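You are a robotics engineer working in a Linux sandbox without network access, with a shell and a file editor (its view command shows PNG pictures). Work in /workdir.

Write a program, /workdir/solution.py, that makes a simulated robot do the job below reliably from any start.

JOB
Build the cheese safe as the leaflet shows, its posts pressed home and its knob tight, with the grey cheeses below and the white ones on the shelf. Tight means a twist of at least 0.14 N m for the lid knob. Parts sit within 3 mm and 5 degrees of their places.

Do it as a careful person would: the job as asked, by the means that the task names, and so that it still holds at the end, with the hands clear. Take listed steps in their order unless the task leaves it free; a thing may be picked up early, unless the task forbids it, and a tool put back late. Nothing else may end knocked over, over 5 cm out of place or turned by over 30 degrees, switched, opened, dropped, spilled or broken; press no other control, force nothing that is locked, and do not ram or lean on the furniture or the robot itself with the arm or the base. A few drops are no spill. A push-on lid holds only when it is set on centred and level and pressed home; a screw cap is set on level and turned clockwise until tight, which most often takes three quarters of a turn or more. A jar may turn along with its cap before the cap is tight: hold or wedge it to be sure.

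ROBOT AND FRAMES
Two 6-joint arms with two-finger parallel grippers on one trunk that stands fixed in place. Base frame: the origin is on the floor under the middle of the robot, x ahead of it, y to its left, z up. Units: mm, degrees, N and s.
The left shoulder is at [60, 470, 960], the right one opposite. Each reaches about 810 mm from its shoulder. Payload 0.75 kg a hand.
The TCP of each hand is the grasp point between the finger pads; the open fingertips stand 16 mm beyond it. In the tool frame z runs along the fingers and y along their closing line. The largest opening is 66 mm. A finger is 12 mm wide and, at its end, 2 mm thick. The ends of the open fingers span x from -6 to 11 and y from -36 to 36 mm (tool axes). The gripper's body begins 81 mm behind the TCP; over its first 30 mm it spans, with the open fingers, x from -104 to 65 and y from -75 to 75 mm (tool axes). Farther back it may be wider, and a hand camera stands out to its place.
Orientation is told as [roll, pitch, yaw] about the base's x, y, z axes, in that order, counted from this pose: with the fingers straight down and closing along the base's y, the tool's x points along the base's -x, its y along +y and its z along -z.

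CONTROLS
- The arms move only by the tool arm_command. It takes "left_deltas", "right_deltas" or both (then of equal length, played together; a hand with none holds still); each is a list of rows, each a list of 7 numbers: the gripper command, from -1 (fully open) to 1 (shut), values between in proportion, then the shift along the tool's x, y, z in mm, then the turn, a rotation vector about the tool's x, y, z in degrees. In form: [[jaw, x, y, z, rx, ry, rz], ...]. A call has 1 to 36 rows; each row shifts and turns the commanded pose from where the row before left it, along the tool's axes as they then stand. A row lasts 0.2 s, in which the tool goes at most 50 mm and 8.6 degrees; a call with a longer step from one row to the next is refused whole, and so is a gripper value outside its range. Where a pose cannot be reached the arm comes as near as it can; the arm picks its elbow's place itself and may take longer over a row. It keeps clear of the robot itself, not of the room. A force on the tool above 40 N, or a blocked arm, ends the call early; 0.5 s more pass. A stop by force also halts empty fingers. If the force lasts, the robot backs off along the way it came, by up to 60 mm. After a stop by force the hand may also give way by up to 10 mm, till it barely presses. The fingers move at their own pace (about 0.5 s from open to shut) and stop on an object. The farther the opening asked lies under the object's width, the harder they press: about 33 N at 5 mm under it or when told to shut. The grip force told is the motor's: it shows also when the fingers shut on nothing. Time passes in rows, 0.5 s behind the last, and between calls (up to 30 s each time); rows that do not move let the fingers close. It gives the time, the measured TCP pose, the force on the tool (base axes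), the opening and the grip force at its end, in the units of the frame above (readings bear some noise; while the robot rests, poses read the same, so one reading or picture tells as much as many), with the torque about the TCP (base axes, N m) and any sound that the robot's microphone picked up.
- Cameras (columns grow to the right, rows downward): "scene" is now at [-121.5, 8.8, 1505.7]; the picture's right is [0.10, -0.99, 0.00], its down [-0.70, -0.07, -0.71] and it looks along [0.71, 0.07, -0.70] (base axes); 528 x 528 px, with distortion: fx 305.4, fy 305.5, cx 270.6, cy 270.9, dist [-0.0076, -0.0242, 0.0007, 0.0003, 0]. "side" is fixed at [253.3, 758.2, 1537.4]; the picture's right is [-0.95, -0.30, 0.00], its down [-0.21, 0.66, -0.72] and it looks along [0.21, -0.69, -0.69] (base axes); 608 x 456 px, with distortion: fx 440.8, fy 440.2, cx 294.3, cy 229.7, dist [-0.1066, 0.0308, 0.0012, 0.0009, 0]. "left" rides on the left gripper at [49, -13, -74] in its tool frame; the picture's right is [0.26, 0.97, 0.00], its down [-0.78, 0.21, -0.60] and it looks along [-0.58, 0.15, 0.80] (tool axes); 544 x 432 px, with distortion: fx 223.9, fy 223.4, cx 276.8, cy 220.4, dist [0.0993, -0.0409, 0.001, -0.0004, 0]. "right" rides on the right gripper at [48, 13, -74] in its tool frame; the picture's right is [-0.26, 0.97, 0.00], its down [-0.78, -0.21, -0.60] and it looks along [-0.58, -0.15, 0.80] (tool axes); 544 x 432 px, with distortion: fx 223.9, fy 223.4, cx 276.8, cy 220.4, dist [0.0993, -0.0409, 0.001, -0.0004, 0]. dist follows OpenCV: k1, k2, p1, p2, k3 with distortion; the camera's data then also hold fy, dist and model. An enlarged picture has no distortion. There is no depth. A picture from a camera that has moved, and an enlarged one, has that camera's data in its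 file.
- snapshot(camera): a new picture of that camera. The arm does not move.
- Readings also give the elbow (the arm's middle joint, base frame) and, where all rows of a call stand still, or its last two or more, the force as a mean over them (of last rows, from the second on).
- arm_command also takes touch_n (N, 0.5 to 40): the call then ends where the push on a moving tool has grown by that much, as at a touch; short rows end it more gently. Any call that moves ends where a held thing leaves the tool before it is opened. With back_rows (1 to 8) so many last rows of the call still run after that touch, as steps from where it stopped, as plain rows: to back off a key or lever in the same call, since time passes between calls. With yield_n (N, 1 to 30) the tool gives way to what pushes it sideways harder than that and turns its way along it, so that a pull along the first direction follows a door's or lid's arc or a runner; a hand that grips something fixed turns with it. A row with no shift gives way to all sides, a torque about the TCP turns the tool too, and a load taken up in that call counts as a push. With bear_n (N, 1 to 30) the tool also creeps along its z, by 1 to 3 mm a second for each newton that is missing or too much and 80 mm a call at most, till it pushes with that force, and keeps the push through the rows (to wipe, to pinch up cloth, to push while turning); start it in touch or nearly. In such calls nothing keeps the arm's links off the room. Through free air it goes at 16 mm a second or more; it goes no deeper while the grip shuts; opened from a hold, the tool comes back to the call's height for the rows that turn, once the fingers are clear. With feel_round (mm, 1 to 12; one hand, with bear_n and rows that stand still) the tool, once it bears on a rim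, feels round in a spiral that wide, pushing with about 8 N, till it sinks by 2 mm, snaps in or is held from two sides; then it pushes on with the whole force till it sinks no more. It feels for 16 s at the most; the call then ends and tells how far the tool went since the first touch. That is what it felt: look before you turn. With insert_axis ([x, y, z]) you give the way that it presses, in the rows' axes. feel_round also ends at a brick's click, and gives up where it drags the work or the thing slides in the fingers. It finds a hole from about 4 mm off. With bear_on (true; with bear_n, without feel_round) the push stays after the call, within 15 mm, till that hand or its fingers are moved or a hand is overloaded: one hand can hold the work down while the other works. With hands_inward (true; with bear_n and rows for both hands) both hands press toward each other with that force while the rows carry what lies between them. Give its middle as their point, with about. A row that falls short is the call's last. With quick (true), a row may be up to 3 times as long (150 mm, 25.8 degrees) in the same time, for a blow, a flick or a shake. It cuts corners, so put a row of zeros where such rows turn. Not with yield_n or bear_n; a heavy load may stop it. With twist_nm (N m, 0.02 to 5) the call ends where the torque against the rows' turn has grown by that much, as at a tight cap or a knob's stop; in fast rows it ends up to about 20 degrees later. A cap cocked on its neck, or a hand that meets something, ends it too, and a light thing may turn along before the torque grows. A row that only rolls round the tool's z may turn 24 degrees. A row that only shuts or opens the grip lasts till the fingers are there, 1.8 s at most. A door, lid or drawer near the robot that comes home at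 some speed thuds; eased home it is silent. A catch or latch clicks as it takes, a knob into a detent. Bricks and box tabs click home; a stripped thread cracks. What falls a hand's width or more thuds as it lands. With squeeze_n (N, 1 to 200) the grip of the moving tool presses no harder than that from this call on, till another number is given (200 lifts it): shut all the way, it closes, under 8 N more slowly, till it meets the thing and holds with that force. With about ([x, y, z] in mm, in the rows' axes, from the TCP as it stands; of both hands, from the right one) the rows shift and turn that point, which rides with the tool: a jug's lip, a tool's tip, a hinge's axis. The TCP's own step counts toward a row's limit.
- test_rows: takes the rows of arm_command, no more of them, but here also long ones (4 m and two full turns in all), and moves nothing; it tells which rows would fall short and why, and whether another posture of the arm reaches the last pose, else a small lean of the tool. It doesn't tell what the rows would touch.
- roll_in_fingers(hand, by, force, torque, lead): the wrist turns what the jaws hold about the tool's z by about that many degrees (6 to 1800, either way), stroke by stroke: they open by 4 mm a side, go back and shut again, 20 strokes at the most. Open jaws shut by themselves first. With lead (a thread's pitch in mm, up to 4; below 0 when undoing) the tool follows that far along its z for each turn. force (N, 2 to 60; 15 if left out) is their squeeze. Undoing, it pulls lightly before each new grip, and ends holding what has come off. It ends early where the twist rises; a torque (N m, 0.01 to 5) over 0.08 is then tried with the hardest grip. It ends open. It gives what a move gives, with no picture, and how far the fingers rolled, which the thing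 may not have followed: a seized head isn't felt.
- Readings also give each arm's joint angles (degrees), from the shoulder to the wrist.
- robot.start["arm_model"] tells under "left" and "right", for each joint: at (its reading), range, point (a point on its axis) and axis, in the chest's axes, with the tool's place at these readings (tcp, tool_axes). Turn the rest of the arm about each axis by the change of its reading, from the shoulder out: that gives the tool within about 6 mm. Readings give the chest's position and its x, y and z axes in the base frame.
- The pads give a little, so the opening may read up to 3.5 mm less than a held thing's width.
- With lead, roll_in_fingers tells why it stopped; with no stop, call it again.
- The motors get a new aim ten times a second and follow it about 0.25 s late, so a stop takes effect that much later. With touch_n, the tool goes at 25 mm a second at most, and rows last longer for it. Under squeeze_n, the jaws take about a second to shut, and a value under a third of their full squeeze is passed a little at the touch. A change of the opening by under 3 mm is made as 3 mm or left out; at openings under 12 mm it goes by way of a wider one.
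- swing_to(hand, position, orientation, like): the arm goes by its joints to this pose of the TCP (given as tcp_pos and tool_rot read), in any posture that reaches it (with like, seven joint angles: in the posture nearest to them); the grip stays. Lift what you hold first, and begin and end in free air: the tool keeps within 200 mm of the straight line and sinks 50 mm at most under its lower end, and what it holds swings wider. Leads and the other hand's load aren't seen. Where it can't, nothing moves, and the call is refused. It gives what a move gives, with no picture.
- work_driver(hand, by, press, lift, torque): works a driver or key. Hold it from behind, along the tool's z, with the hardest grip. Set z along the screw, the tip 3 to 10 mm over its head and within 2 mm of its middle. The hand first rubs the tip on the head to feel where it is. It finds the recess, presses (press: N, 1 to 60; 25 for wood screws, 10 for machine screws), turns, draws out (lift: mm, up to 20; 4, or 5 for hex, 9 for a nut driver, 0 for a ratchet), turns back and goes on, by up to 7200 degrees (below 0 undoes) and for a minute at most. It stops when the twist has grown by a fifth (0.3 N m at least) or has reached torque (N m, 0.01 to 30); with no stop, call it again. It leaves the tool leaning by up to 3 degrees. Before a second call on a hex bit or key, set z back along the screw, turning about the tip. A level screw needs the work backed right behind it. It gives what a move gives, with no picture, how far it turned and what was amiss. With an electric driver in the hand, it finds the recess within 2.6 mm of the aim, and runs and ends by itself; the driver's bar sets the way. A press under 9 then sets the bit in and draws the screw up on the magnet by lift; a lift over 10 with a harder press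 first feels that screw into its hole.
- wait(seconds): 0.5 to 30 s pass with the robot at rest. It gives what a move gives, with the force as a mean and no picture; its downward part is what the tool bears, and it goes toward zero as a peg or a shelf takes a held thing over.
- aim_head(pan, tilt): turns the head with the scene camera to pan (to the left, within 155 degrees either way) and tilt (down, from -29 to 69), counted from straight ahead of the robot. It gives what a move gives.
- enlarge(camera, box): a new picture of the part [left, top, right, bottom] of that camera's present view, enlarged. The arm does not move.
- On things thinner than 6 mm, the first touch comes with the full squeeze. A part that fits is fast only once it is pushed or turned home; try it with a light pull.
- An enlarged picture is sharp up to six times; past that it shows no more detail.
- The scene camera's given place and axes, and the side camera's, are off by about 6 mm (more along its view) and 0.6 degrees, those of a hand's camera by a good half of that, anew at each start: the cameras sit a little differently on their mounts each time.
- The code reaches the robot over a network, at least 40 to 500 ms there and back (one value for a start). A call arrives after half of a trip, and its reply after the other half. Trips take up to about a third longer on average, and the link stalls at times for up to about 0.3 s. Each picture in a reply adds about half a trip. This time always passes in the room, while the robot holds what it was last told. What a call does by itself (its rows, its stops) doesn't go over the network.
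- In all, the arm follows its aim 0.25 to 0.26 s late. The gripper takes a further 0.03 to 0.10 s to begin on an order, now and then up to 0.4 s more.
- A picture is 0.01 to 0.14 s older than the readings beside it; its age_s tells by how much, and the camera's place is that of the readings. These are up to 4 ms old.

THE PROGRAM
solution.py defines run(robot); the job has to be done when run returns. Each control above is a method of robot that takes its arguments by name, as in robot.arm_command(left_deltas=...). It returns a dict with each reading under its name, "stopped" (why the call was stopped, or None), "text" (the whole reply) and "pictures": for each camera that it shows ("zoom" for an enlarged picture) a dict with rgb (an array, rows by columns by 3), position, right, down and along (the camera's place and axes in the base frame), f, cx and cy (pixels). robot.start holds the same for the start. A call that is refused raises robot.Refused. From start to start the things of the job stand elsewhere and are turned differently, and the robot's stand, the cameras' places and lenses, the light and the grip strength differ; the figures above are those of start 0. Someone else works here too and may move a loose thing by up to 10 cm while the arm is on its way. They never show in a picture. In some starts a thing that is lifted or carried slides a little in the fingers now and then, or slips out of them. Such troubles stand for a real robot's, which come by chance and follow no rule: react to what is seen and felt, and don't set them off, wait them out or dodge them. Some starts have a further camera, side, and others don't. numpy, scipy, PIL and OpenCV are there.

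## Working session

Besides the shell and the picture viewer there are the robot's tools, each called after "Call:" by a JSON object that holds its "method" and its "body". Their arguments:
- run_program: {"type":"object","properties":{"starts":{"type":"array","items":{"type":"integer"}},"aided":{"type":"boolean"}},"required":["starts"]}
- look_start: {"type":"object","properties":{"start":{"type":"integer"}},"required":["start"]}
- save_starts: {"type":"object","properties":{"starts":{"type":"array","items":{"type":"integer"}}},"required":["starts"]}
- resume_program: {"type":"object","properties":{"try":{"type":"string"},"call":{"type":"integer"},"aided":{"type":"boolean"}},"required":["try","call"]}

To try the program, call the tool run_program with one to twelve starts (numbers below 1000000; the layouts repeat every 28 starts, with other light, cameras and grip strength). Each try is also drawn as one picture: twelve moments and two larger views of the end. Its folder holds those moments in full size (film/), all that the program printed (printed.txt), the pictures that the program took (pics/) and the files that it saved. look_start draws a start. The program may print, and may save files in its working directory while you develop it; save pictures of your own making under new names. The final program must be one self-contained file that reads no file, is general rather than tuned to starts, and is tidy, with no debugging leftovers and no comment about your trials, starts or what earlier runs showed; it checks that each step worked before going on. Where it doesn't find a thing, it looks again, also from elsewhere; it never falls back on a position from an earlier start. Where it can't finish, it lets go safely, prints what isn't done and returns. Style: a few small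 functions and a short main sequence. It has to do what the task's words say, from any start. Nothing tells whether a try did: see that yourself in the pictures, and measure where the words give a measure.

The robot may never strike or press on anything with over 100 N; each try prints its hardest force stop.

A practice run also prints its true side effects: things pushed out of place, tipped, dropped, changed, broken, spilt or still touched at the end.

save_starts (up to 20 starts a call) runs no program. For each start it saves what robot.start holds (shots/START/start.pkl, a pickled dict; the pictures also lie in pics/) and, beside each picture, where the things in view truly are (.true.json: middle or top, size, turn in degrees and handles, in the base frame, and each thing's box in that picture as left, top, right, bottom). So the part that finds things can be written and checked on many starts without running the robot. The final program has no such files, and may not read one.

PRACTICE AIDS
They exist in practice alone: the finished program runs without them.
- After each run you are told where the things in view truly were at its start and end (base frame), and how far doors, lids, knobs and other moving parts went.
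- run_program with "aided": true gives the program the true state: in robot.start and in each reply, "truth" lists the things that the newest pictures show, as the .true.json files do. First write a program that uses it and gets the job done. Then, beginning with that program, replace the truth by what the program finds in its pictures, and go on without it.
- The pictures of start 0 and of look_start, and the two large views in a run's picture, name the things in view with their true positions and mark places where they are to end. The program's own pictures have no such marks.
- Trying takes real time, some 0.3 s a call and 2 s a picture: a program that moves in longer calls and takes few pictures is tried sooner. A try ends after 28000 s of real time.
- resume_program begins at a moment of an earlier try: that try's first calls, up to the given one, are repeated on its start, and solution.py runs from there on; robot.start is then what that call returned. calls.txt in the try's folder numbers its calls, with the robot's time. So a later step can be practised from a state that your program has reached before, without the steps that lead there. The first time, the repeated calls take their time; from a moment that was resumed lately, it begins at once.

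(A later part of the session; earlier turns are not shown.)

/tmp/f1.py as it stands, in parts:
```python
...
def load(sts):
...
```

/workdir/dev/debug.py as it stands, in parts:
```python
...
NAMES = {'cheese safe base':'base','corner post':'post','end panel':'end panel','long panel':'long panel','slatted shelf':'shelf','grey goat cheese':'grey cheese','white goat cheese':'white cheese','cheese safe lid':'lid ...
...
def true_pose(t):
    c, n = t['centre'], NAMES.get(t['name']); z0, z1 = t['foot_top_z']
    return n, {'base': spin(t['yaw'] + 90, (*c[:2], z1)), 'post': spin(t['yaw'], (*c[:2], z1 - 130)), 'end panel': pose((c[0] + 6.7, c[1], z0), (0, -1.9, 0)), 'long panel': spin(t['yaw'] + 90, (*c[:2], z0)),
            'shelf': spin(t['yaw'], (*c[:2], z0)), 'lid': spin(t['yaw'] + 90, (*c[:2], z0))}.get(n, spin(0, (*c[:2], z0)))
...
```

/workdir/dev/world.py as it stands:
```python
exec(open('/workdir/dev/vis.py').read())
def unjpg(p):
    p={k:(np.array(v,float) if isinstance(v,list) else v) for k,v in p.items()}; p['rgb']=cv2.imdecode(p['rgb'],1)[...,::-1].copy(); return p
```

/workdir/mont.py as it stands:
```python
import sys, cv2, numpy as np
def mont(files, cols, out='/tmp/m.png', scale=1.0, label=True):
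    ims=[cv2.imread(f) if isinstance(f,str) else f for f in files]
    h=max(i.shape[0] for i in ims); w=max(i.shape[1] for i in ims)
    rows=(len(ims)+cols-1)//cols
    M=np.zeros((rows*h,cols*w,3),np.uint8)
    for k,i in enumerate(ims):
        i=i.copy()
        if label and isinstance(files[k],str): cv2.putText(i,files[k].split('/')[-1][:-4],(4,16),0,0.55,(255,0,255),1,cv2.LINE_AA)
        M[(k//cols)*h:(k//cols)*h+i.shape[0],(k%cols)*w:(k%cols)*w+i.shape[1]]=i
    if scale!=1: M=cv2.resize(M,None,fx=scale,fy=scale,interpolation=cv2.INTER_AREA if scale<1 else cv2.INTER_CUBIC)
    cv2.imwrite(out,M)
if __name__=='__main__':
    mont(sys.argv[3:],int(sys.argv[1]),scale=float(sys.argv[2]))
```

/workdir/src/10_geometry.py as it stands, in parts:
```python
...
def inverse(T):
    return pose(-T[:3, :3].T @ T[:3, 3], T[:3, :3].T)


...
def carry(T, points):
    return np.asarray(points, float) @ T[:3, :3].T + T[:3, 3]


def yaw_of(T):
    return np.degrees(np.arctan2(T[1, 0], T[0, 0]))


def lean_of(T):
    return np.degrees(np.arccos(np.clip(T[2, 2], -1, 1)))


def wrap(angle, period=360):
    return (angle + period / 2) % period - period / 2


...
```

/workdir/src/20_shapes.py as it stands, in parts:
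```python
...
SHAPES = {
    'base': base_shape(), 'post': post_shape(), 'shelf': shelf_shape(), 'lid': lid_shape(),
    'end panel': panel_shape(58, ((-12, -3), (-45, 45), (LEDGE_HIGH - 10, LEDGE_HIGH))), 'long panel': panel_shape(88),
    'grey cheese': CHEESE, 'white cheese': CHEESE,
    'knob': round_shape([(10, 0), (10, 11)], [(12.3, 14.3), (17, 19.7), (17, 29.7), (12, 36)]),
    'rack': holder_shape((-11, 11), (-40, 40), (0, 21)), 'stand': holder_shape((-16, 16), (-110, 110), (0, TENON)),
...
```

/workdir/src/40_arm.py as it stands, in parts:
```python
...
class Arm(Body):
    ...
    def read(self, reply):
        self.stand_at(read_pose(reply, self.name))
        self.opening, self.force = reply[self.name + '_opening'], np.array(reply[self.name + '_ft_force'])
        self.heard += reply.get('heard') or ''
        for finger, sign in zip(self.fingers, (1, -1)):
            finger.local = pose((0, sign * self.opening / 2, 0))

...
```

View /tmp/m.png

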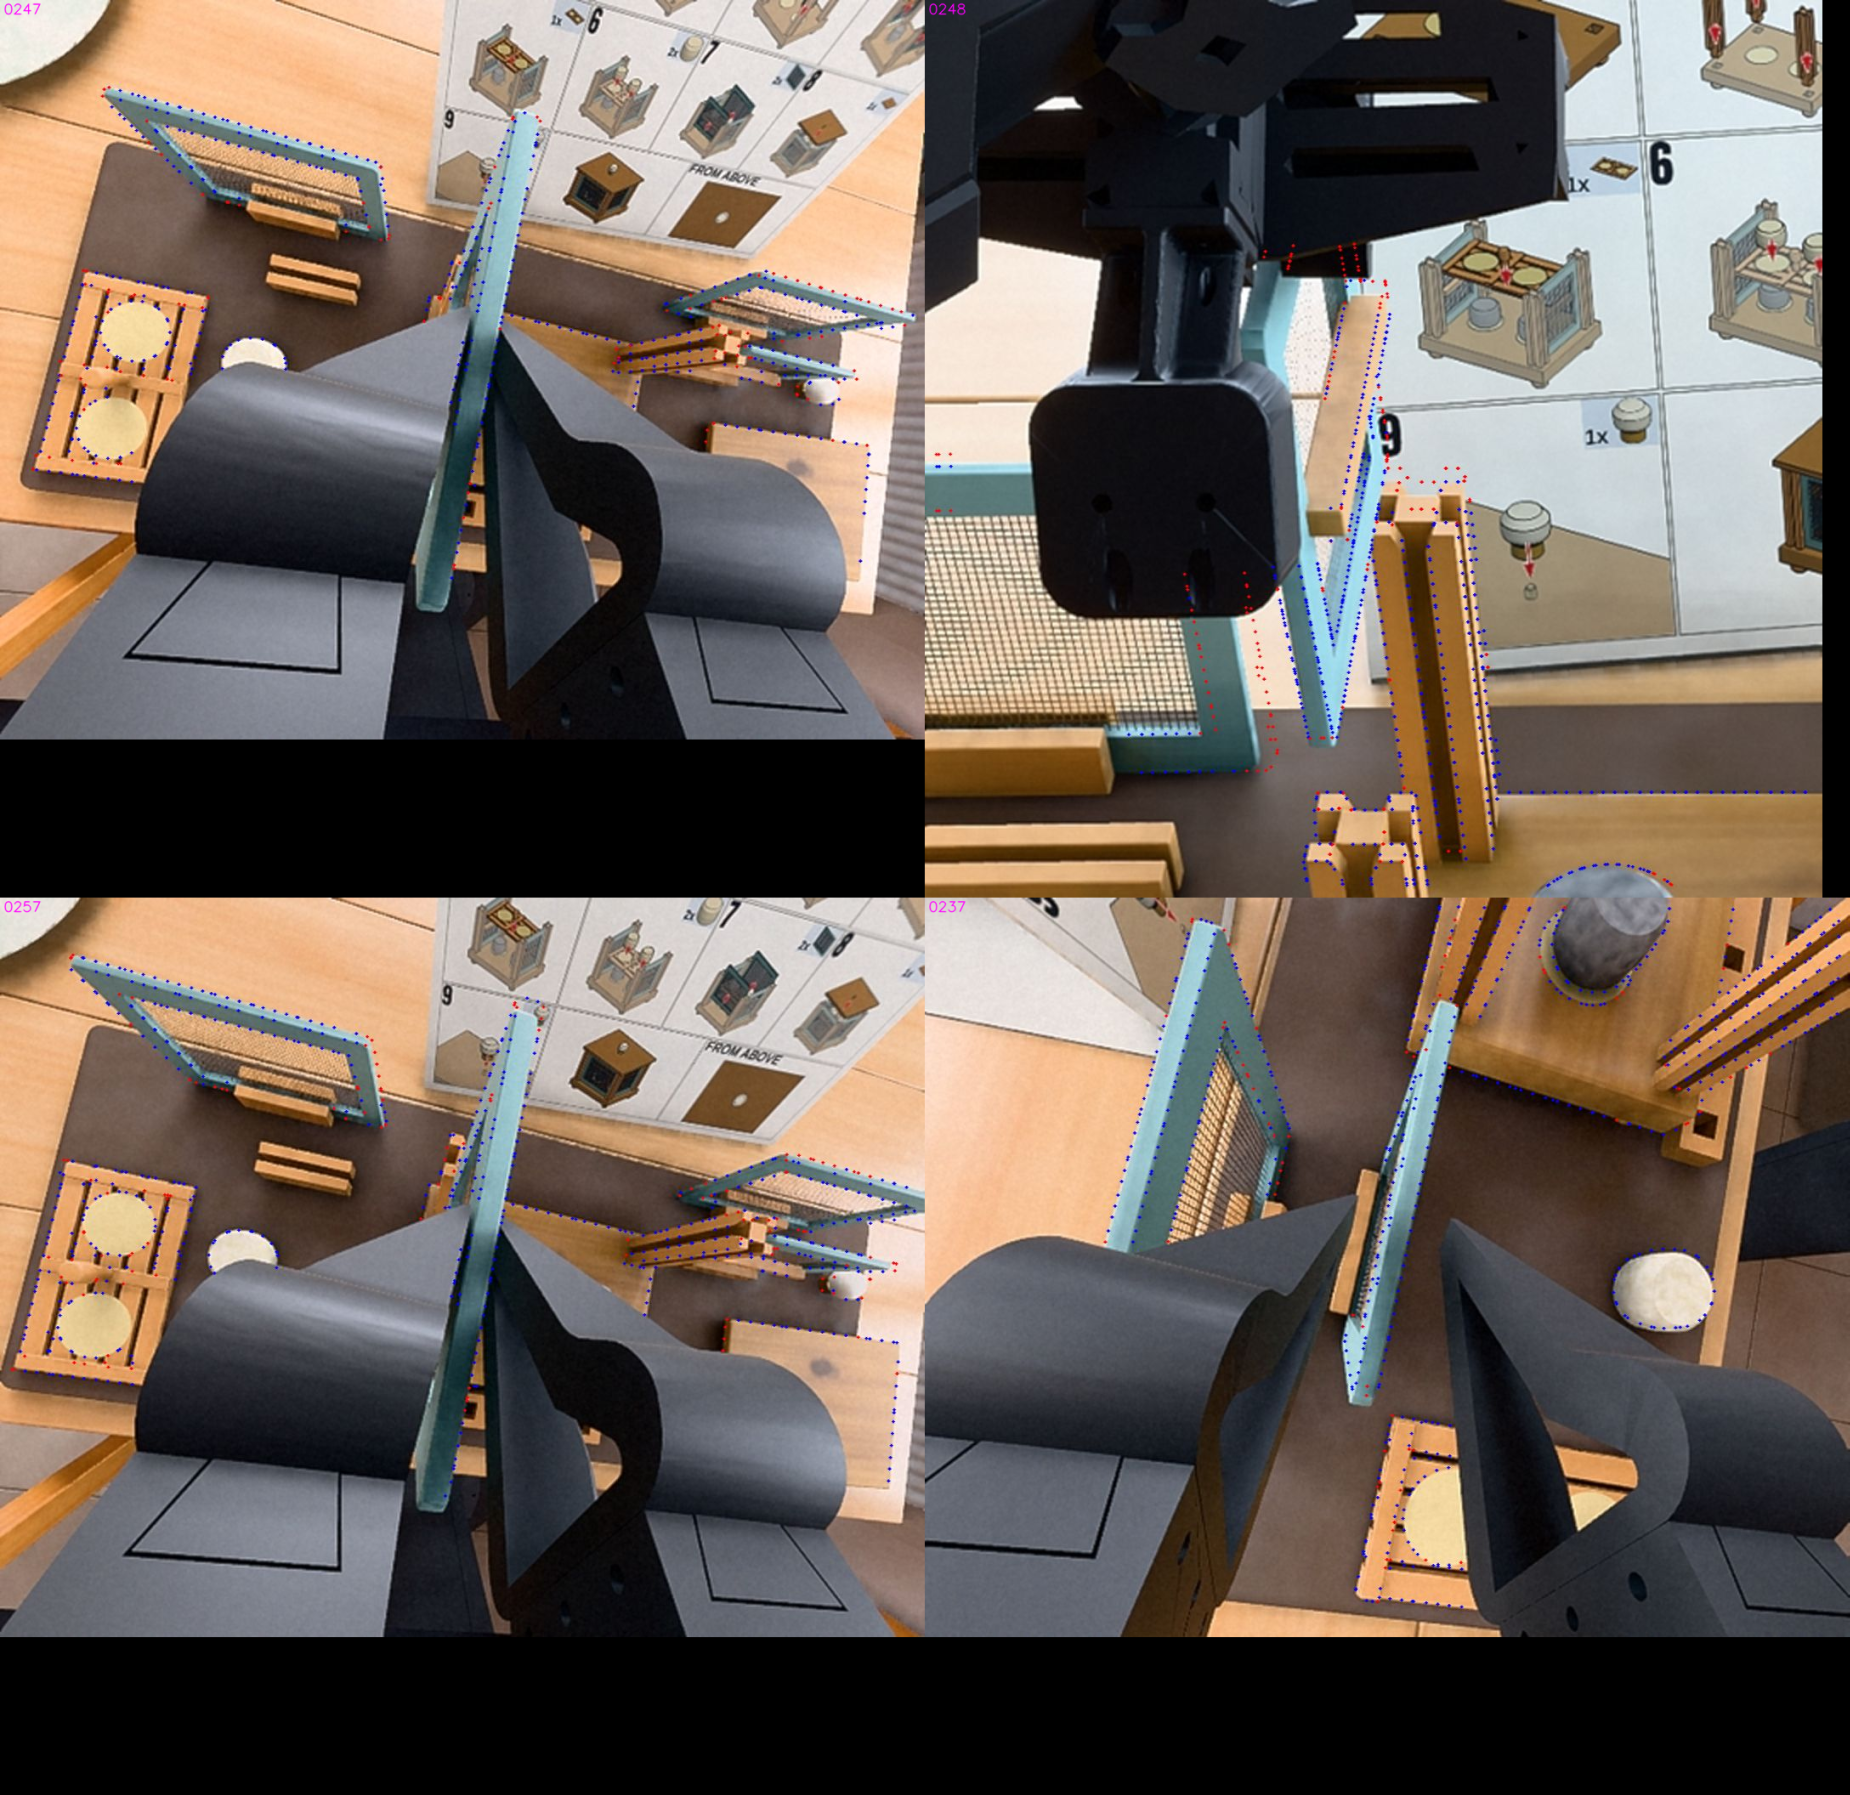

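```bash
cd /workdir && grep -E "STEP|STATE|LEFT|TRUTH|chi ([3-9][0-9]|[0-9]{3})" runs/016_start3/log.txt | cut -c1-260 | sed -n 1,60p
```

```text
  11   21.1   fit ['s890'] base:155/0.95 end p:122/0.79 long :127/0.81 end p:125/0.84 long :118/0.90 shelf:220/0.78 grey :30/0.73 grey :30/0.77 white:32/0.78 white:28/0.86 lid:129/0.82 post:95/0.86 post:86/0.62 post:73/0.74 post:82/0.84 knob:21/0.86 | scene(24
  11   21.1 STATE  offs [0. 0. 0. 0. 0. 0.] [0. 0. 0. 0. 0. 0.] cam [0. 0. 0. 0. 0. 0.] [0. 0. 0. 0. 0. 0.] eye [ 2.89  1.86 24.29 -0.92 -0.6  -0.26] table 786.7
  14   39.3   fit ['l221'] base:133/0.96 end p:65/0.55 shelf:143/0.85 grey :23/0.96 white:20/0.95 white:21/1.00 lid:30/0.93 post:41/0.63 post:49/0.67 post:56/0.80 post:58/0.76 | left(8.4,3.2) hand(2.4,0.7) table(1.2,0.0) end p(0.9,1.4) shelf(0.7,0.1) post(0.2,
  16   43.1 STATE  offs [ 0.19 -0.85  0.42  1.86 -0.65  2.51] [0. 0. 0. 0. 0. 0.] cam [-0.41 -0.6  -0.32  0.02  0.09  0.43] [0. 0. 0. 0. 0. 0.] eye [ 1.9   1.68 21.83 -0.8  -0.53 -0.24] table 789.2
  23   72.3 STATE  offs [ 0.2  -0.77  0.45  1.86 -0.7   2.51] [ 1.1  -0.3  -0.08 -2.34 -0.61  0.82] cam [-0.42 -0.6  -0.32  0.02  0.1   0.43] [ 0.68 -3.2   6.26  0.43  0.02  0.04] eye [ 2.66  1.28 22.51 -0.88 -0.56 -0.2 ] table 788.3
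  25   82.8 STEP post0
  51  133.0 LEFT post [-0.   -0.03 -0.1   0.07  0.17 -0.07]
  51  133.0 TRUTH [('base', 561.0, 30.0, 805.0, 0, -91.0), ('post', 627.0, 125.0, 883.0, 0, -91.0), ('post', 405.0, 60.0, 857.0, 0, 180.0), ('post', 405.0, 0.0, 857.0, 0, 180.0), ('post', 405.0, -60.0, 857.0, 0, 180.0)]
  51  133.0 STATE  offs [-0.26 -0.86  0.74  2.14 -1.13  2.28] [ 1.1  -0.26 -0.05 -2.33 -0.64  0.85] cam [-0.16 -0.56 -0.27  0.06 -0.08  0.41] [ 0.67 -3.2   6.26  0.43  0.02  0.04] eye [ 2.09  1.38 22.92 -0.91 -0.52 -0.19] table 787.3
  51  133.0 STEP post1
  84  206.6 LEFT post [ 0.09 -0.05 -0.31  0.04  0.08  0.44]
  84  206.6 TRUTH [('base', 562.0, 30.0, 805.0, 0, -91.0), ('post', 627.0, 125.0, 883.0, 0, -91.0), ('post', 405.0, 60.0, 857.0, 0, 180.0), ('post', 405.0, 0.0, 857.0, 0, 180.0), ('post', 626.0, -65.0, 883.0, 0, 90.0)]
  84  206.6 STATE  offs [-0.26 -0.81  0.69  2.14 -1.11  2.3 ] [ 1.22 -0.41  0.32 -2.52 -0.89  0.99] cam [-0.15 -0.56 -0.26  0.06 -0.08  0.41] [ 0.57 -3.21  6.25  0.42  0.09  0.04] eye [ 2.5   1.85 23.59 -0.89 -0.55 -0.19] table 787.2
  84  206.6 STEP post2
  98  245.8   fit ['s1871'] base:150/0.27 end p:7/0.29 long :22/0.09 grey :55/0.36 white:15/0.40 white:14/0.71 post:140/0.42 post:215/0.31 post:17/0.00 | scene(1.8,0.1) hand(1.1,0.3) white(0.8,0.0) post(0.6,0.3) post(0.2,0.3) | chi 35
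 101  248.8   fit ['s1871'] base:149/0.27 long :35/0.26 grey :59/0.49 white:15/0.27 white:14/0.71 post:144/0.42 post:220/0.56 post:27/0.63 | scene(4.2,0.2) hand(2.0,0.5) table(0.6,0.0) grey (0.9,0.0) post(1.0,0.5) post(2.4,1.1) post(0.5,1.1) | chi 332
 101  248.8   fit ['s1871'] grey :57/0.39 white:13/0.69 post:145/0.46 post:220/0.64 post:27/0.70 | scene(5.1,0.3) left(0.6,0.1) hand(2.2,0.6) post(0.9,0.6) post(2.2,1.0) post(0.8,1.3) | chi 352
 101  248.8   fit ['s1871'] white:14/0.64 post:142/0.55 post:220/0.38 post:31/0.03 | scene(2.1,0.1) hand(1.1,0.3) post(0.5,0.2) post(0.2,0.5) | chi 41
 116  270.6   fit ['s1871'] base:141/0.27 end p:34/0.03 long :55/0.00 grey :57/0.35 white:19/0.58 white:10/0.70 post:129/0.59 post:210/0.47 post:35/0.60 | scene(2.2,0.1) base(0.9,0.3) post(0.7,0.3) post(0.8,0.2) | chi 54
 116  270.6   fit ['s1871'] white:18/0.44 white:10/0.70 post:126/0.60 post:210/0.48 post:33/0.61 | base(0.8,0.4) post(0.9,0.3) post(0.7,0.8) | chi 47
 116  270.6 LEFT post [-0.11  0.39 -0.99 -0.27 -0.04 -0.12]
 116  270.6 TRUTH [('base', 562.0, 30.0, 805.0, 0, -91.0), ('post', 628.0, 124.0, 883.0, 0, -91.0), ('post', 498.0, 126.0, 883.0, 0, 179.0), ('post', 405.0, 0.0, 857.0, 0, 180.0), ('post', 626.0, -66.0, 883.0, 0, 90.0)]
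 116  270.6 STATE  offs [-0.28 -0.81  0.7   2.09 -1.16  2.34] [ 1.23 -0.38  0.27 -2.52 -0.87  1.03] cam [-0.07 -0.58 -0.31  0.03 -0.13  0.41] [ 0.56 -3.2   6.25  0.43  0.1   0.05] eye [ 1.06  2.25 23.84 -0.86 -0.45 -0.2 ] table 787.2
 116  270.6 STEP post3
 136  327.7   fit ['r221'] base:83/0.90 end p:40/1.00 long :20/0.90 end p:180/0.79 long :43/0.81 grey :8/0.88 lid:18/0.83 post:128/0.99 post:53/0.87 post:23/0.96 | hand(1.2,0.3) | chi 34
 153  352.1 LEFT post [-0.01 -0.06 -1.32  0.11 -0.14 -0.25]
 153  352.1 TRUTH [('base', 562.0, 29.0, 805.0, 0, -91.0), ('post', 628.0, 124.0, 883.0, 0, -91.0), ('post', 498.0, 125.0, 883.0, 0, 179.0), ('post', 496.0, -65.0, 883.0, 0, 89.0), ('post', 626.0, -66.0, 883.0, 0, 90.0)]
 153  352.1 STATE  offs [-0.29 -0.79  0.69  2.09 -1.16  2.32] [ 1.22 -0.38  0.31 -2.52 -0.92  1.11] cam [-0.05 -0.59 -0.3   0.02 -0.14  0.41] [ 0.58 -3.23  6.35  0.43  0.08  0.04] eye [ 1.68  1.53 23.79 -0.94 -0.48 -0.14] table 787.0
 153  352.1 STEP near
 174  393.2   fit ['l221'] base:138/0.62 end p:45/0.69 long :12/0.42 end p:44/0.16 long :4/0.00 shelf:6/0.17 grey :39/0.82 white:20/0.90 white:38/0.97 post:110/0.55 post:29/0.72 post:126/0.83 | hand(4.1,0.8) base(0.5,0.5) | chi 87
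 174  393.2   fit ['l221'] base:140/0.61 end p:46/0.65 long :11/0.36 grey :39/0.82 white:20/0.90 white:40/0.97 post:108/0.55 post:28/0.64 post:127/0.84 | hand(4.1,0.8) base(0.4,0.5) | chi 84
 176  396.4   fit ['r221'] base:139/0.68 end p:37/0.73 end p:56/0.55 long :12/0.75 grey :10/0.40 white:5/0.40 lid:49/0.98 post:99/0.88 post:43/0.93 post:209/0.45 post:52/0.33 | hand(1.7,0.6) base(0.7,0.1) post(0.2,0.4) | chi 32
 176  396.4   fit ['r221'] base:141/0.68 end p:38/0.79 end p:58/0.60 long :12/0.67 lid:48/0.98 post:104/0.88 post:45/0.89 post:210/0.43 | hand(1.8,0.6) base(0.7,0.1) post(0.2,0.4) | chi 32
 176  396.4 STATE  offs [-0.34 -0.64  0.56  2.15 -1.09  2.28] [ 1.23 -0.31  0.25 -2.57 -0.85  1.21] cam [ 0.12 -0.58 -0.32  0.02 -0.25  0.39] [ 0.61 -3.23  6.33  0.43  0.07  0.03] eye [ 0.75  2.27 22.91 -0.89 -0.42 -0.13] table 786.7
 176  396.4 STEP grey0
 190  448.5   fit ['l221'] base:124/0.91 lid:25/0.72 post:220/0.95 post:138/0.90 | left(1.1,0.2) hand(8.2,0.9) | chi 45
 205  465.7 LEFT grey cheese [ 0.46  0.43 -0.01  0.    0.   -0.1 ]
 205  465.7 TRUTH [('base', 520.0, 21.0, 805.0, 0, -91.0), ('grey cheese', 510.0, 200.0, 800.0, 0, -90.0), ('grey cheese', 520.0, -24.0, 842.0, 0, -125.0)]
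 205  465.7 STATE  offs [-0.46 -0.56  0.47  2.12 -1.    2.28] [ 1.21 -0.3   0.25 -2.56 -0.86  1.2 ] cam [-0.   -0.64 -0.33 -0.05 -0.16  0.41] [ 0.62 -3.22  6.34  0.44  0.06  0.03] eye [ 0.62  1.37 23.55 -0.96 -0.41 -0.16] table 786.6
 205  465.7 STEP grey1
 207  475.4   fit ['l221'] base:89/0.70 end p:129/0.64 end p:27/0.74 long :38/0.82 grey :45/0.91 grey :12/0.83 white:11/1.00 white:44/1.00 post:168/0.95 post:94/0.95 knob:7/0.71 | hand(2.6,0.3) base(2.4,0.6) grey (0.7,0.0) | chi 82
 216  493.4   fit ['l221'] base:119/0.95 end p:12/0.08 shelf:4/0.00 grey :50/0.94 white:17/0.06 post:131/0.99 post:66/1.00 post:11/0.55 | hand(7.4,0.6) grey (0.8,0.5) | chi 31
 233  512.7 LEFT grey cheese [-0.26  0.63 -0.    0.   -0.   -0.29]
 233  512.7 TRUTH [('base', 520.0, 21.0, 805.0, 0, -91.0), ('grey cheese', 520.0, 66.0, 842.0, 0, -30.0), ('grey cheese', 520.0, -24.0, 842.0, 0, -125.0)]
 233  512.7 STATE  offs [-0.48 -0.57  0.49  2.11 -0.91  2.34] [ 1.21 -0.36  0.31 -2.57 -0.88  1.19] cam [ 0.03 -0.67 -0.4  -0.09 -0.17  0.42] [ 0.64 -3.21  6.33  0.45  0.04  0.03] eye [ 1.84  1.34 22.3  -0.95 -0.46 -0.13] table 786.5
 233  512.7 STEP end0
 248  547.6   fit ['s1869'] base:28/0.93 end p:165/0.76 long :71/0.25 grey :15/0.80 post:173/0.87 post:71/0.83 | scene(0.9,0.1) hand(2.8,0.4) end p(3.8,2.4) | chi 88
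 248  547.6   fit ['s1869'] base:28/0.93 end p:163/0.79 grey :15/0.87 post:173/0.87 post:69/0.83 | scene(0.6,0.1) hand(3.0,0.4) base(0.4,0.3) end p(3.5,2.1) | chi 88
    log('STEP', tag); step(); report(bench); save(bench, tag)
```

```bash
cd /workdir && grep  "STEP near" -A42 runs/016_start3/log.txt | cut -c1-230
```

```text
 153  352.1 STEP near
 153  352.1 > grasp
 155  366.9   move l 47 at [447.7 123.8 877.4] err [-0.79  0.18 -0.3 ] [-0.05 -0.01 -0.13] F [ 0.5 -1.1  1.1] op 43.8  
 156  366.9   fit ['l221'] base:149/0.95 end p:131/0.66 long :31/0.94 end p:18/0.61 long :20/0.95 shelf:12/0.58 grey :27/0.96 white:42/0.95 post:11/1.00 post:135/0.99 post:45/0.93 post:103/0.80 | hand(2.4,0.7) | chi 7
 157  369.5   move l 3 at [469.5 123.4 864.6] err [-0.81 -0.27 -0.49] [-0.07  0.11 -0.05] F [-2.   2.3  1.6] op 43.8  
 158  369.5   fit ['l221'] base:135/0.90 end p:134/0.67 long :19/0.95 end p:8/0.62 long :12/0.83 grey :23/0.91 white:27/0.96 post:9/1.00 post:170/0.96 post:14/0.86 post:81/0.77 | hand(0.8,0.0) | chi 5
 159  371.9   move l 3 at [491.4 123.  852.9] err [-0.8  -0.55  0.24] [ 0.23  0.12 -0.5 ] F [-2.1  2.2  0.3] op 43.8  
 160  373.4 > grasp
 161  375.0   move r 3 at [447.6 -66.4 876.5] err [ 0.41 -0.53  0.59] [ 0.18 -0.38 -0.24] F [-1.5 -2.2  1.6] op 43.8  
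 162  375.0   fit ['r221'] base:143/0.92 end p:23/0.83 long :41/0.95 end p:112/0.86 long :19/0.79 lid:36/0.94 post:109/0.98 post:23/0.70 post:158/0.99 post:12/1.00 |  | chi 7
 163  377.5   move r 3 at [469.2 -65.5 863.5] err [0.33 0.49 0.05] [ 0.11 -0.08  0.03] F [-2.  -2.4  0.8] op 43.8  
 164  377.5   fit ['r221'] base:146/0.94 end p:13/0.69 long :17/0.94 end p:94/0.81 long :19/0.79 lid:26/0.92 post:84/0.99 post:15/0.53 post:171/1.00 post:12/1.00 | post(0.1,0.3) | chi 4
 165  379.8   move r 3 at [491.1 -66.6 851.2] err [ 0.35 -0.43  0.47] [ 0.01 -0.05  0.14] F [-1.5 -3.   1.5] op 43.8  
 168  383.8   fit ['s1315'] base:133/0.55 post:116/0.84 post:120/0.82 post:99/0.31 post:107/0.39 | scene(0.9,0.1) base(7.8,0.2) | chi 21
 168  383.8   fit ['s1315'] base:134/0.55 post:117/0.85 post:119/0.84 | scene(0.9,0.1) base(8.1,0.3) | chi 22
 170  387.3   fit ['s1316'] base:131/0.55 post:122/0.81 post:113/0.86 post:101/0.39 post:113/0.37 | base(0.6,0.2) | chi 3
 170  387.3   fit ['s1316'] base:131/0.59 post:120/0.82 post:121/0.83 |  | chi 3
 173  393.2   move l 5 at [402.  107.9 877.4] err [-0.34 -1.76  0.21] [-0.26  0.03 -0.34] F [ 1.1 -1.9 -2. ] op 43.8  {'free': False}
 174  393.2   fit ['l221'] base:138/0.62 end p:45/0.69 long :12/0.42 end p:44/0.16 long :4/0.00 shelf:6/0.17 grey :39/0.82 white:20/0.90 white:38/0.97 post:110/0.55 post:29/0.72 post:126/0.83 | hand(4.1,0.8) base(0.5,0.5) | chi 87
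 174  393.2   fit ['l221'] base:140/0.61 end p:46/0.65 long :11/0.36 grey :39/0.82 white:20/0.90 white:40/0.97 post:108/0.55 post:28/0.64 post:127/0.84 | hand(4.1,0.8) base(0.4,0.5) | chi 84
 175  396.4   move r 5 at [408.5 -76.5 876.2] err [0.57 0.65 0.22] [ 0.02 -0.56  0.22] F [ 0.2  2.7 -0.2] op 43.8  {'free': False}
 176  396.4   fit ['r221'] base:139/0.68 end p:37/0.73 end p:56/0.55 long :12/0.75 grey :10/0.40 white:5/0.40 lid:49/0.98 post:99/0.88 post:43/0.93 post:209/0.45 post:52/0.33 | hand(1.7,0.6) base(0.7,0.1) post(0.2,0.4) | chi 32
 176  396.4   fit ['r221'] base:141/0.68 end p:38/0.79 end p:58/0.60 long :12/0.67 lid:48/0.98 post:104/0.88 post:45/0.89 post:210/0.43 | hand(1.8,0.6) base(0.7,0.1) post(0.2,0.4) | chi 32
 176  396.4 STATE  offs [-0.34 -0.64  0.56  2.15 -1.09  2.28] [ 1.23 -0.31  0.25 -2.57 -0.85  1.21] cam [ 0.12 -0.58 -0.32  0.02 -0.25  0.39] [ 0.61 -3.23  6.33  0.43  0.07  0.03] eye [ 0.75  2.27 22.91 -0.89 -0.42 -0.13] table 78
 176  396.4 CHECKPOINT near call 176
 176  396.4 STEP grey0
 176  396.4 > choose
 176  396.4 PLAN grey cheese left final cost 1.9 grip [-3.86  6.68 21.67] tilt 44 roll 180 head -60 -91 spare 313 30 slide 0
 178  410.6   move r 51 at [ 409.8 -688.5 1134.7] err [-0.81  0.6  -0.49] [ 0.22 -0.25  0.37] F [-0.2 -0.1 -1. ] op 43.8  
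 178  410.6 > grasp
 180  426.6   move l 38 at [401.4 337.8 844.2] err [-0.25 -1.52 -0.14] [-0.01 -0.11 -0.3 ] F [ 1.6 -0.9 -2.1] op 63.8  
 181  426.6   fit ['l221'] shelf:220/0.92 grey :16/0.12 grey :46/0.91 white:43/1.00 white:46/1.00 | left(0.6,0.1) hand(4.0,0.7) shelf(0.6,0.4) | chi 22
 182  429.0   move l 3 at [410.1 322.5 824.5] err [-0.17 -1.89 -1.84] [-0.1   0.07 -0.46] F [-2.3  0.1  1.9] op 63.8  
 183  429.0   fit ['l221'] shelf:220/0.95 grey :11/0.27 grey :54/0.96 white:55/1.00 white:46/1.00 |  | chi 10
 184  430.9   move l 2 at [418.4 308.8 807. ] err [-0.39 -0.57 -1.26] [ 0.01  0.28 -0.21] F [-1.9  0.5  1.3] op 63.8  
 186  435.7   move l 4 at [419.3 308.  845.2] err [-0.05 -0.17 -1.32] [ 0.02  0.17 -0.07] F [-0.6  0.  -2.8] op 48.1  {'free': False}
 187  435.7   fit ['l221'] grey :66/0.89 | grey (1.8,0.6) | chi 2
 187  435.7   fit ['l221'] base:21/0.48 end p:15/0.53 shelf:202/0.92 grey :29/0.48 white:33/0.97 white:56/1.00 |  | chi 5
 187  435.7 > put_in
 189  448.5   move l 46 at [520.2 -10.9 863.4] err [-0.45 -0.7   0.91] [0.   0.02 0.12] F [0.6 0.2 0.2] op 48.1  
 189  448.5 > line_up
 190  448.5   fit ['l221'] grey :67/0.94 |  | chi 0
 190  448.5   fit ['l221'] base:124/0.91 lid:25/0.72 post:220/0.95 post:138/0.90 | left(1.1,0.2) hand(8.2,0.9) | chi 45
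```

```bash
cd /workdir && cat > dev/cmp.py <<'E'
# believed vs true pose of the held thing relative to the base, per dumped view
exec(open('/workdir/dev/plans.py').read().split("if __name__")[0])
def cmp(run,names,lo=0,hi=9999):
    for f in sorted(glob.glob(f'/workdir/runs/{run}/views/*.pkl')):
        n=int(f[-8:-4]); d=pickle.load(open(f,'rb'))
        if not lo<=n<=hi or not d['truth']: continue
        B=[T for nm,T,p in d['bodies'] if nm=='base'][0]
        tb=[t for t in d['truth'] if t['name']=='cheese safe base']
        for nm,T,p in d['bodies']:
            if p=='hand' and nm in names and tb:
                c=carry(T,SHAPES[nm].bounds.mean(0)); TB=true_pose(tb[0])[1]
                ts=[t for t in d['truth'] if NAMES.get(t['name'])==nm]
                if not ts: continue
                t=min(ts,key=lambda t:np.linalg.norm(t['centre']-c))
                b=carry(inverse(B),c); tr=carry(inverse(TB),t['centre'])
                if np.abs(b[:2]).max()<120 and np.linalg.norm(b-tr)<40: print(n,d['name'][0],nm,'believed',b.round(1),'lean %.1f'%lean_of(T),'yaw %.1f'%wrap(yaw_of(inverse(B)@T),90),'| true',tr.round(1),t['tilt'],wrap(t['yaw']-tb[0]['yaw'],90),'| err',(b-tr).round(1),'base err',(B[:3,3]-TB[:3,3]).round(1),'%.1f'%wrap(yaw_of(B)-yaw_of(TB)))
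if __name__=='__main__':
    for r in sys.argv[2:]: print(r); cmp(r,sys.argv[1].split(','))
E
python3 dev/cmp.py "end panel" 016_start3 016_start0 016_start2 016_start6| cut -c1-170
```

```text
016_start3
247 l end panel believed [  3.2  98.5 206.5] lean 0.7 yaw 0.1 | true [ -1.7 100.  214. ] 1 0.0 | err [ 5.  -1.4 -7.5] base err [-1.2  5.5  4.9] -0.0
248 s end panel believed [  2.  100.9 210.3] lean 1.6 yaw 0.3 | true [ -1.7 100.  214. ] 1 0.0 | err [ 3.7  0.9 -3.7] base err [-1.1  5.8  4.9] 0.2
250 l end panel believed [  1.1  93.8 200.3] lean 1.3 yaw -0.7 | true [ -3.6  93.  203. ] 2 0.0 | err [ 4.7  0.9 -2.7] base err [-1.1  5.8  5. ] 0.2
251 s end panel believed [  0.4  93.9 200.9] lean 0.6 yaw -0.2 | true [ -3.6  93.  203. ] 2 0.0 | err [ 4.1  1.  -2.1] base err [-1.1  5.9  5. ] 0.3
257 l end panel believed [  2.6  93.1 189. ] lean 0.3 yaw -0.2 | true [ -3.6  93.  193. ] 1 0.0 | err [ 6.3  0.2 -4. ] base err [-1.1  5.9  5. ] 0.3
259 l end panel believed [ -1.   93.6 204.4] lean 0.5 yaw 0.1 | true [ -6.6  93.9 209. ] 2 1.0 | err [ 5.7 -0.3 -4.6] base err [-1.1  5.9  5. ] 0.3
260 s end panel believed [ -1.9  94.3 205.8] lean 0.6 yaw 0.1 | true [ -6.6  93.9 209. ] 2 1.0 | err [ 4.7  0.4 -3.2] base err [-1.1  5.9  5. ] 0.3
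264 l end panel believed [  1.2  93.5 201.5] lean 1.2 yaw 0.1 | true [ -4.6  92.9 205. ] 3 1.0 | err [ 5.8  0.6 -3.5] base err [-1.1  5.9  5. ] 0.3
265 s end panel believed [  0.8  94.2 201.8] lean 1.0 yaw 0.2 | true [ -5.6  92.9 206. ] 3 1.0 | err [ 6.4  1.3 -4.2] base err [-1.1  6.   5. ] 0.4
269 l end panel believed [  5.4  93.5 185.4] lean 1.2 yaw 0.7 | true [ -2.6  93.  190. ] 4 1.0 | err [ 8.1  0.6 -4.6] base err [-1.1  5.9  5. ] 0.4
271 l end panel believed [ -1.   92.5 206.2] lean 0.9 yaw -0.2 | true [ -9.6  92.8 212. ] 6 0.0 | err [ 8.7 -0.3 -5.8] base err [-1.1  5.9  5. ] 0.4
272 s end panel believed [ -0.9  93.7 205.4] lean 2.2 yaw -0.7 | true [ -9.6  92.8 212. ] 6 0.0 | err [ 8.7  0.9 -6.6] base err [-1.1  5.9  5. ] 0.4
274 l end panel believed [  0.1  92.1 203.6] lean 0.2 yaw -0.1 | true [ -8.6  91.9 210. ] 4 0.0 | err [ 8.7  0.2 -6.4] base err [-1.1  5.9  5. ] 0.4
275 s end panel believed [ -0.5  92.9 203.8] lean 0.3 yaw -0.3 | true [ -8.6  91.9 210. ] 4 0.0 | err [ 8.1  1.  -6.2] base err [-1.1  5.9  5. ] 0.4
279 l end panel believed [  1.1  92.2 184.9] lean 0.4 yaw 0.1 | true [ -7.6  91.9 191. ] 4 0.0 | err [ 8.7  0.3 -6.1] base err [-1.1  5.9  5. ] 0.4
281 l end panel believed [ 12.2  97.6 154.3] lean 2.1 yaw 3.2 | true [  7.3  89.7 163. ] 26 -1.0 | err [ 4.9  7.9 -8.7] base err [14.  -1.1  1.1] -4.6
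016_start0
247 l end panel believed [ -0.3  90.4 203.1] lean 1.2 yaw -0.3 | true [  1.  90. 204.] 1 0.0 | err [-1.3  0.4 -0.9] base err [0.9 0.8 1.7] -0.1
248 s end panel believed [ -0.3  90.4 203.1] lean 1.2 yaw -0.3 | true [  1.  90. 203.] 1 0.0 | err [-1.3  0.4  0.1] base err [0.9 0.8 1.7] -0.1
251 l end panel believed [  1.2  90.7 197.4] lean 0.9 yaw 0.1 | true [  2.  91. 199.] 1 0.0 | err [-0.8 -0.3 -1.6] base err [0.7 0.8 1.7] -0.1
252 s end panel believed [ -0.3  91.8 200.3] lean 0.7 yaw 0.1 | true [  2.  91. 199.] 1 0.0 | err [-2.3  0.8  1.3] base err [0.7 0.8 1.7] -0.1
260 l end panel believed [ -0.7  91.6 178.6] lean 0.3 yaw 0.1 | true [  1.  91. 178.] 0 0.0 | err [-1.7  0.6  0.6] base err [0.6 0.8 1.7] -0.1
262 l end panel believed [ -0.1  91.3 135.4] lean 0.5 yaw 0.2 | true [  1.  91. 136.] 0 0.0 | err [-1.1  0.3 -0.6] base err [0.5 0.8 1.8] -0.2
264 l end panel believed [ 2.1 91.1 96.2] lean 2.4 yaw -0.2 | true [ 1. 91. 96.] 0 0.0 | err [1.1 0.1 0.2] base err [0.5 0.8 1.8] -0.2
285 r end panel believed [  4.1 -97.7 207.2] lean 2.2 yaw -0.4 | true [  2. -98. 209.] 2 0.0 | err [ 2.1  0.3 -1.8] base err [ 0.  -0.1  2.1] 0.1
286 s end panel believed [  4.1 -97.7 207.2] lean 2.2 yaw -0.4 | true [  2. -98. 209.] 2 0.0 | err [ 2.1  0.3 -1.8] base err [ 0.  -0.1  2.1] 0.1
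288 r end panel believed [  0.8 -91.9 199.2] lean 0.8 yaw 0.1 | true [ -1. -92. 201.] 0 0.0 | err [ 1.8  0.1 -1.8] base err [ 0.  -0.1  2.2] 0.1
289 s end panel believed [  0.8 -91.9 199.2] lean 0.8 yaw 0.1 | true [ -1. -92. 201.] 0 0.0 | err [ 1.8  0.1 -1.8] base err [ 0.  -0.1  2.2] 0.1
296 r end panel believed [  0.6 -91.8 173.5] lean 0.9 yaw -0.1 | true [  0. -91. 175.] 1 0.0 | err [ 0.6 -0.8 -1.5] base err [ 0.  -0.1  2.2] 0.1
298 r end panel believed [ -0.3 -91.1 136.1] lean 0.8 yaw 0.0 | true [  0. -91. 137.] 0 0.0 | err [-0.3 -0.1 -0.9] base err [-0.  -0.1  2.2] 0.1
300 r end panel believed [  0.3 -91.1  96.8] lean 0.4 yaw 0.3 | true [  0. -90.  97.] 0 0.0 | err [ 0.3 -1.1 -0.2] base err [-0.  -0.   2.1] 0.1
016_start2
253 l end panel believed [  1.6  92.4 208.8] lean 0.4 yaw -1.1 | true [  0.4  92.  211. ] 1 -1.0 | err [ 1.2  0.4 -2.2] base err [ 0.7 -0.3  4.9] -0.2
254 s end panel believed [ -0.5  94.9 213.9] lean 3.0 yaw -0.4 | true [  0.4  92.  211. ] 1 -1.0 | err [-0.9  2.9  2.9] base err [ 0.8 -0.3  4.8] -0.2
256 l end panel believed [  0.5  88.9 203.3] lean 1.0 yaw -1.0 | true [  0.5  86.  201. ] 2 -1.0 | err [0.  2.9 2.3] base err [ 0.7 -0.2  4.8] -0.1
257 s end panel believed [  0.6  90.4 202.9] lean 2.4 yaw -2.1 | true [  0.5  86.  201. ] 2 -1.0 | err [0.1 4.4 1.9] base err [ 0.7 -0.1  4.7] -0.1
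269 l end panel believed [  1.8  92.1 187.2] lean 0.9 yaw 2.1 | true [ -5.6  88.9 187. ] 9 1.0 | err [7.4 3.2 0.2] base err [ 0.7 -0.1  4.7] -0.1
271 l end panel believed [ -1.1  88.1 207.9] lean 0.7 yaw 0.0 | true [ -8.5  85.9 209. ] 10 -2.0 | err [ 7.4  2.3 -1.1] base err [ 0.7 -0.1  4.6] -0.1
272 s end panel believed [ -0.9  89.2 208.1] lean 1.4 yaw -0.8 | true [ -8.5  85.9 209. ] 10 -2.0 | err [ 7.6  3.4 -0.9] base err [ 0.7 -0.1  4.6] -0.1
274 l end panel believed [ -0.3  89.3 201.4] lean 0.6 yaw -0.0 | true [ -6.5  86.9 204. ] 9 -1.0 | err [ 6.2  2.4 -2.6] base err [ 0.7 -0.1  4.5] -0.1
275 s end panel believed [ -0.5  90.2 201.4] lean 0.2 yaw -0.2 | true [ -6.5  86.9 204. ] 9 -1.0 | err [ 6.   3.3 -2.6] base err [ 0.7 -0.   4.5] -0.0
282 l end panel believed [  4.2  92.4 182.6] lean 0.5 yaw 1.2 | true [ -4.6  88.9 185. ] 11 -1.0 | err [ 8.8  3.5 -2.4] base err [ 0.7 -0.1  4.5] -0.0
284 l end panel believed [ 10.5  94.  160.7] lean 3.7 yaw 0.1 | true [ -8.6  91.9 154. ] 27 -2.0 | err [19.1  2.1  6.7] base err [  3.7  -0.1 -11.4] -0.0
286 l end panel believed [ -1.5  89.2 209.6] lean 0.8 yaw -1.8 | true [-18.  87. 220.] 30 -4.0 | err [ 16.5   2.2 -10.4] base err [ 3.7 -2.1  4.5] -1.0
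287 s end panel believed [ -1.5  89.2 209.6] lean 0.8 yaw -1.8 | true [-18.  87. 221.] 30 -4.0 | err [ 16.5   2.2 -11.4] base err [ 3.7 -2.1  4.5] -1.0
289 l end panel believed [ -0.3  90.3 205.1] lean 1.7 yaw -1.4 | true [-16.  87. 216.] 30 -2.0 | err [ 15.7   3.3 -10.9] base err [ 3.7 -2.1  4.5] -1.0
290 s end panel believed [ -0.3  90.3 205.1] lean 1.7 yaw -1.4 | true [-16.  87. 216.] 30 -2.0 | err [ 15.7   3.3 -10.9] base err [ 3.7 -2.1  4.5] -1.0
297 l end panel believed [  1.2  92.2 177.8] lean 1.8 yaw -2.1 | true [-15.  88. 189.] 30 0.0 | err [ 16.2   4.2 -11.2] base err [ 3.6 -2.   4.5] -1.0
299 l end panel believed [  9.6  97.6 149.7] lean 1.7 yaw 0.5 | true [-14.  91. 159.] 41 4.0 | err [23.6  6.6 -9.3] base err [ 5.6 -2.  -4.5] -1.1
016_start6
275 l end panel believed [  0.8  91.2 206.1] lean 1.2 yaw -0.3 | true [  2.4  92.1 204. ] 1 -1.0 | err [-1.5 -0.9  2.1] base err [-0.1  0.  -0.3] -0.5
276 s end panel believed [  0.7  89.9 205.5] lean 0.4 yaw 0.5 | true [  2.4  92.1 204. ] 1 -1.0 | err [-1.7 -2.2  1.5] base err [-0.1  0.  -0.2] -0.5
278 l end panel believed [  1.3  91.4 200.8] lean 0.8 yaw -0.4 | true [  2.4  93.1 200. ] 1 -1.0 | err [-1.1 -1.6  0.8] base err [-0.1  0.  -0.2] -0.5
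279 s end panel believed [  1.6  90.4 200.7] lean 0.2 yaw 0.3 | true [  1.4  92.  199. ] 1 -1.0 | err [ 0.2 -1.7  1.7] base err [-0.1  0.  -0.2] -0.5
285 l end panel believed [  0.9  90.2 179.4] lean 0.5 yaw -0.3 | true [  1.4  91.  179. ] 1 -1.0 | err [-0.5 -0.8  0.4] base err [-0.1 -0.  -0.1] -0.5
287 l end panel believed [  0.9  90.8 141.8] lean 0.4 yaw -0.2 | true [  0.4  92.  142. ] 1 0.0 | err [ 0.5 -1.2 -0.2] base err [-0.1 -0.  -0.1] -0.5
289 l end panel believed [ 1.3 90.4 97.6] lean 0.9 yaw -0.4 | true [ 0.4 91.  98. ] 1 -1.0 | err [ 0.9 -0.6 -0.4] base err [-0.1 -0.1 -0. ] -0.5
312 r end panel believed [ -3.7 -90.  207.5] lean 0.9 yaw -0.7 | true [ -5.4 -90.1 208. ] 2 -2.0 | err [ 1.7  0.1 -0.5] base err [ 0.  -0.2 -0.5] -0.5
313 s end panel believed [ -4.2 -90.  207.7] lean 0.9 yaw -0.8 | true [ -5.4 -90.1 208. ] 2 -2.0 | err [ 1.3  0.1 -0.3] base err [ 0.1  0.2 -0.6] -0.3
315 r end panel believed [ -3.2 -90.1 199.4] lean 0.7 yaw -0.2 | true [ -4.4 -90.1 200. ] 2 -1.0 | err [ 1.2 -0.  -0.6] base err [ 0.1  0.2 -0.6] -0.4
316 s end panel believed [ -3.3 -90.1 199.5] lean 0.7 yaw -0.2 | true [ -4.4 -90.1 199. ] 2 -1.0 | err [1.1 0.  0.5] base err [ 0.1  0.3 -0.6] -0.3
323 r end panel believed [ -0.7 -89.2 187.3] lean 1.3 yaw -1.0 | true [ -3.4 -90.1 188. ] 3 -2.0 | err [ 2.7  0.9 -0.7] base err [ 0.2  0.3 -0.6] -0.3
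325 r end panel believed [ -2.1 -88.8 203.2] lean 0.7 yaw 0.6 | true [ -4.5 -88.1 204. ] 3 0.0 | err [ 2.3 -0.7 -0.8] base err [ 0.2  0.3 -0.6] -0.4
326 s end panel believed [ -2.2 -88.7 203.3] lean 0.7 yaw 0.6 | true [ -4.5 -88.1 204. ] 3 0.0 | err [ 2.3 -0.6 -0.7] base err [ 0.2  0.4 -0.6] -0.3
329 r end panel believed [ -2.5 -90.2 199.7] lean 0.5 yaw 0.2 | true [ -4.4 -90.1 201. ] 3 -1.0 | err [ 2.  -0.1 -1.3] base err [ 0.3  0.4 -0.6] -0.3
330 s end panel believed [ -2.4 -90.2 199.7] lean 0.5 yaw 0.2 | true [ -4.4 -90.1 200. ] 2 -1.0 | err [ 2.  -0.1 -0.3] base err [ 0.2  0.4 -0.6] -0.3
339 r end panel believed [ -1.  -92.  178.9] lean 0.6 yaw 0.2 | true [ -3.4 -92.1 180. ] 3 -1.0 | err [ 2.3  0.1 -1.1] base err [ 0.3  0.4 -0.6] -0.4
341 r end panel believed [  1.9 -90.9 146.5] lean 0.9 yaw 0.3 | true [ -0.8 -91.1 147. ] 3 1.0 | err [ 2.7  0.2 -0.5] base err [ 0.3  0.4 -0.6] 0.6
343 r end panel believed [ -3.4 -89.2 206.6] lean 0.5 yaw -0.5 | true [ -3.9 -90.2 208. ] 3 -1.0 | err [ 0.4  1.  -1.4] base err [ 1.3  0.4 -0.7] 0.6
344 s end panel believed [ -3.4 -89.2 206.6] lean 0.5 yaw -0.5 | true [ -3.9 -89.2 208. ] 3 -1.0 | err [ 0.5 -0.  -1.4] base err [ 1.3  0.4 -0.7] 0.6
347 r end panel believed [ -1.5 -90.8 200.6] lean 0.2 yaw 0.2 | true [ -1.8 -91.1 202. ] 3 0.0 | err [ 0.3  0.4 -1.4] base err [ 1.3  0.4 -0.7] 0.6
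348 s end panel believed [ -1.5 -90.8 200.6] lean 0.2 yaw 0.2 | true [ -1.8 -91.1 202. ] 3 0.0 | err [ 0.3  0.3 -1.4] base err [ 1.3  0.4 -0.7] 0.6
353 r end panel believed [ -1.5 -90.6 179.7] lean 0.4 yaw -0.3 | true [ -2.8 -91.2 181. ] 3 0.0 | err [ 1.4  0.5 -1.3] base err [ 1.3  0.4 -0.7] 0.6
355 r end panel believed [  0.9 -90.7 145.1] lean 0.8 yaw -0.1 | true [ -1.8 -91.1 146. ] 2 0.0 | err [ 2.7  0.4 -0.9] base err [ 1.3  0.4 -0.7] 0.6
```

```bash
cd /workdir && python3 mont.py 3 0.55 runs/016_start3/ov/{0098,0116,0168,0174,0176,0190}.jpg
```

```text
(no output)
```

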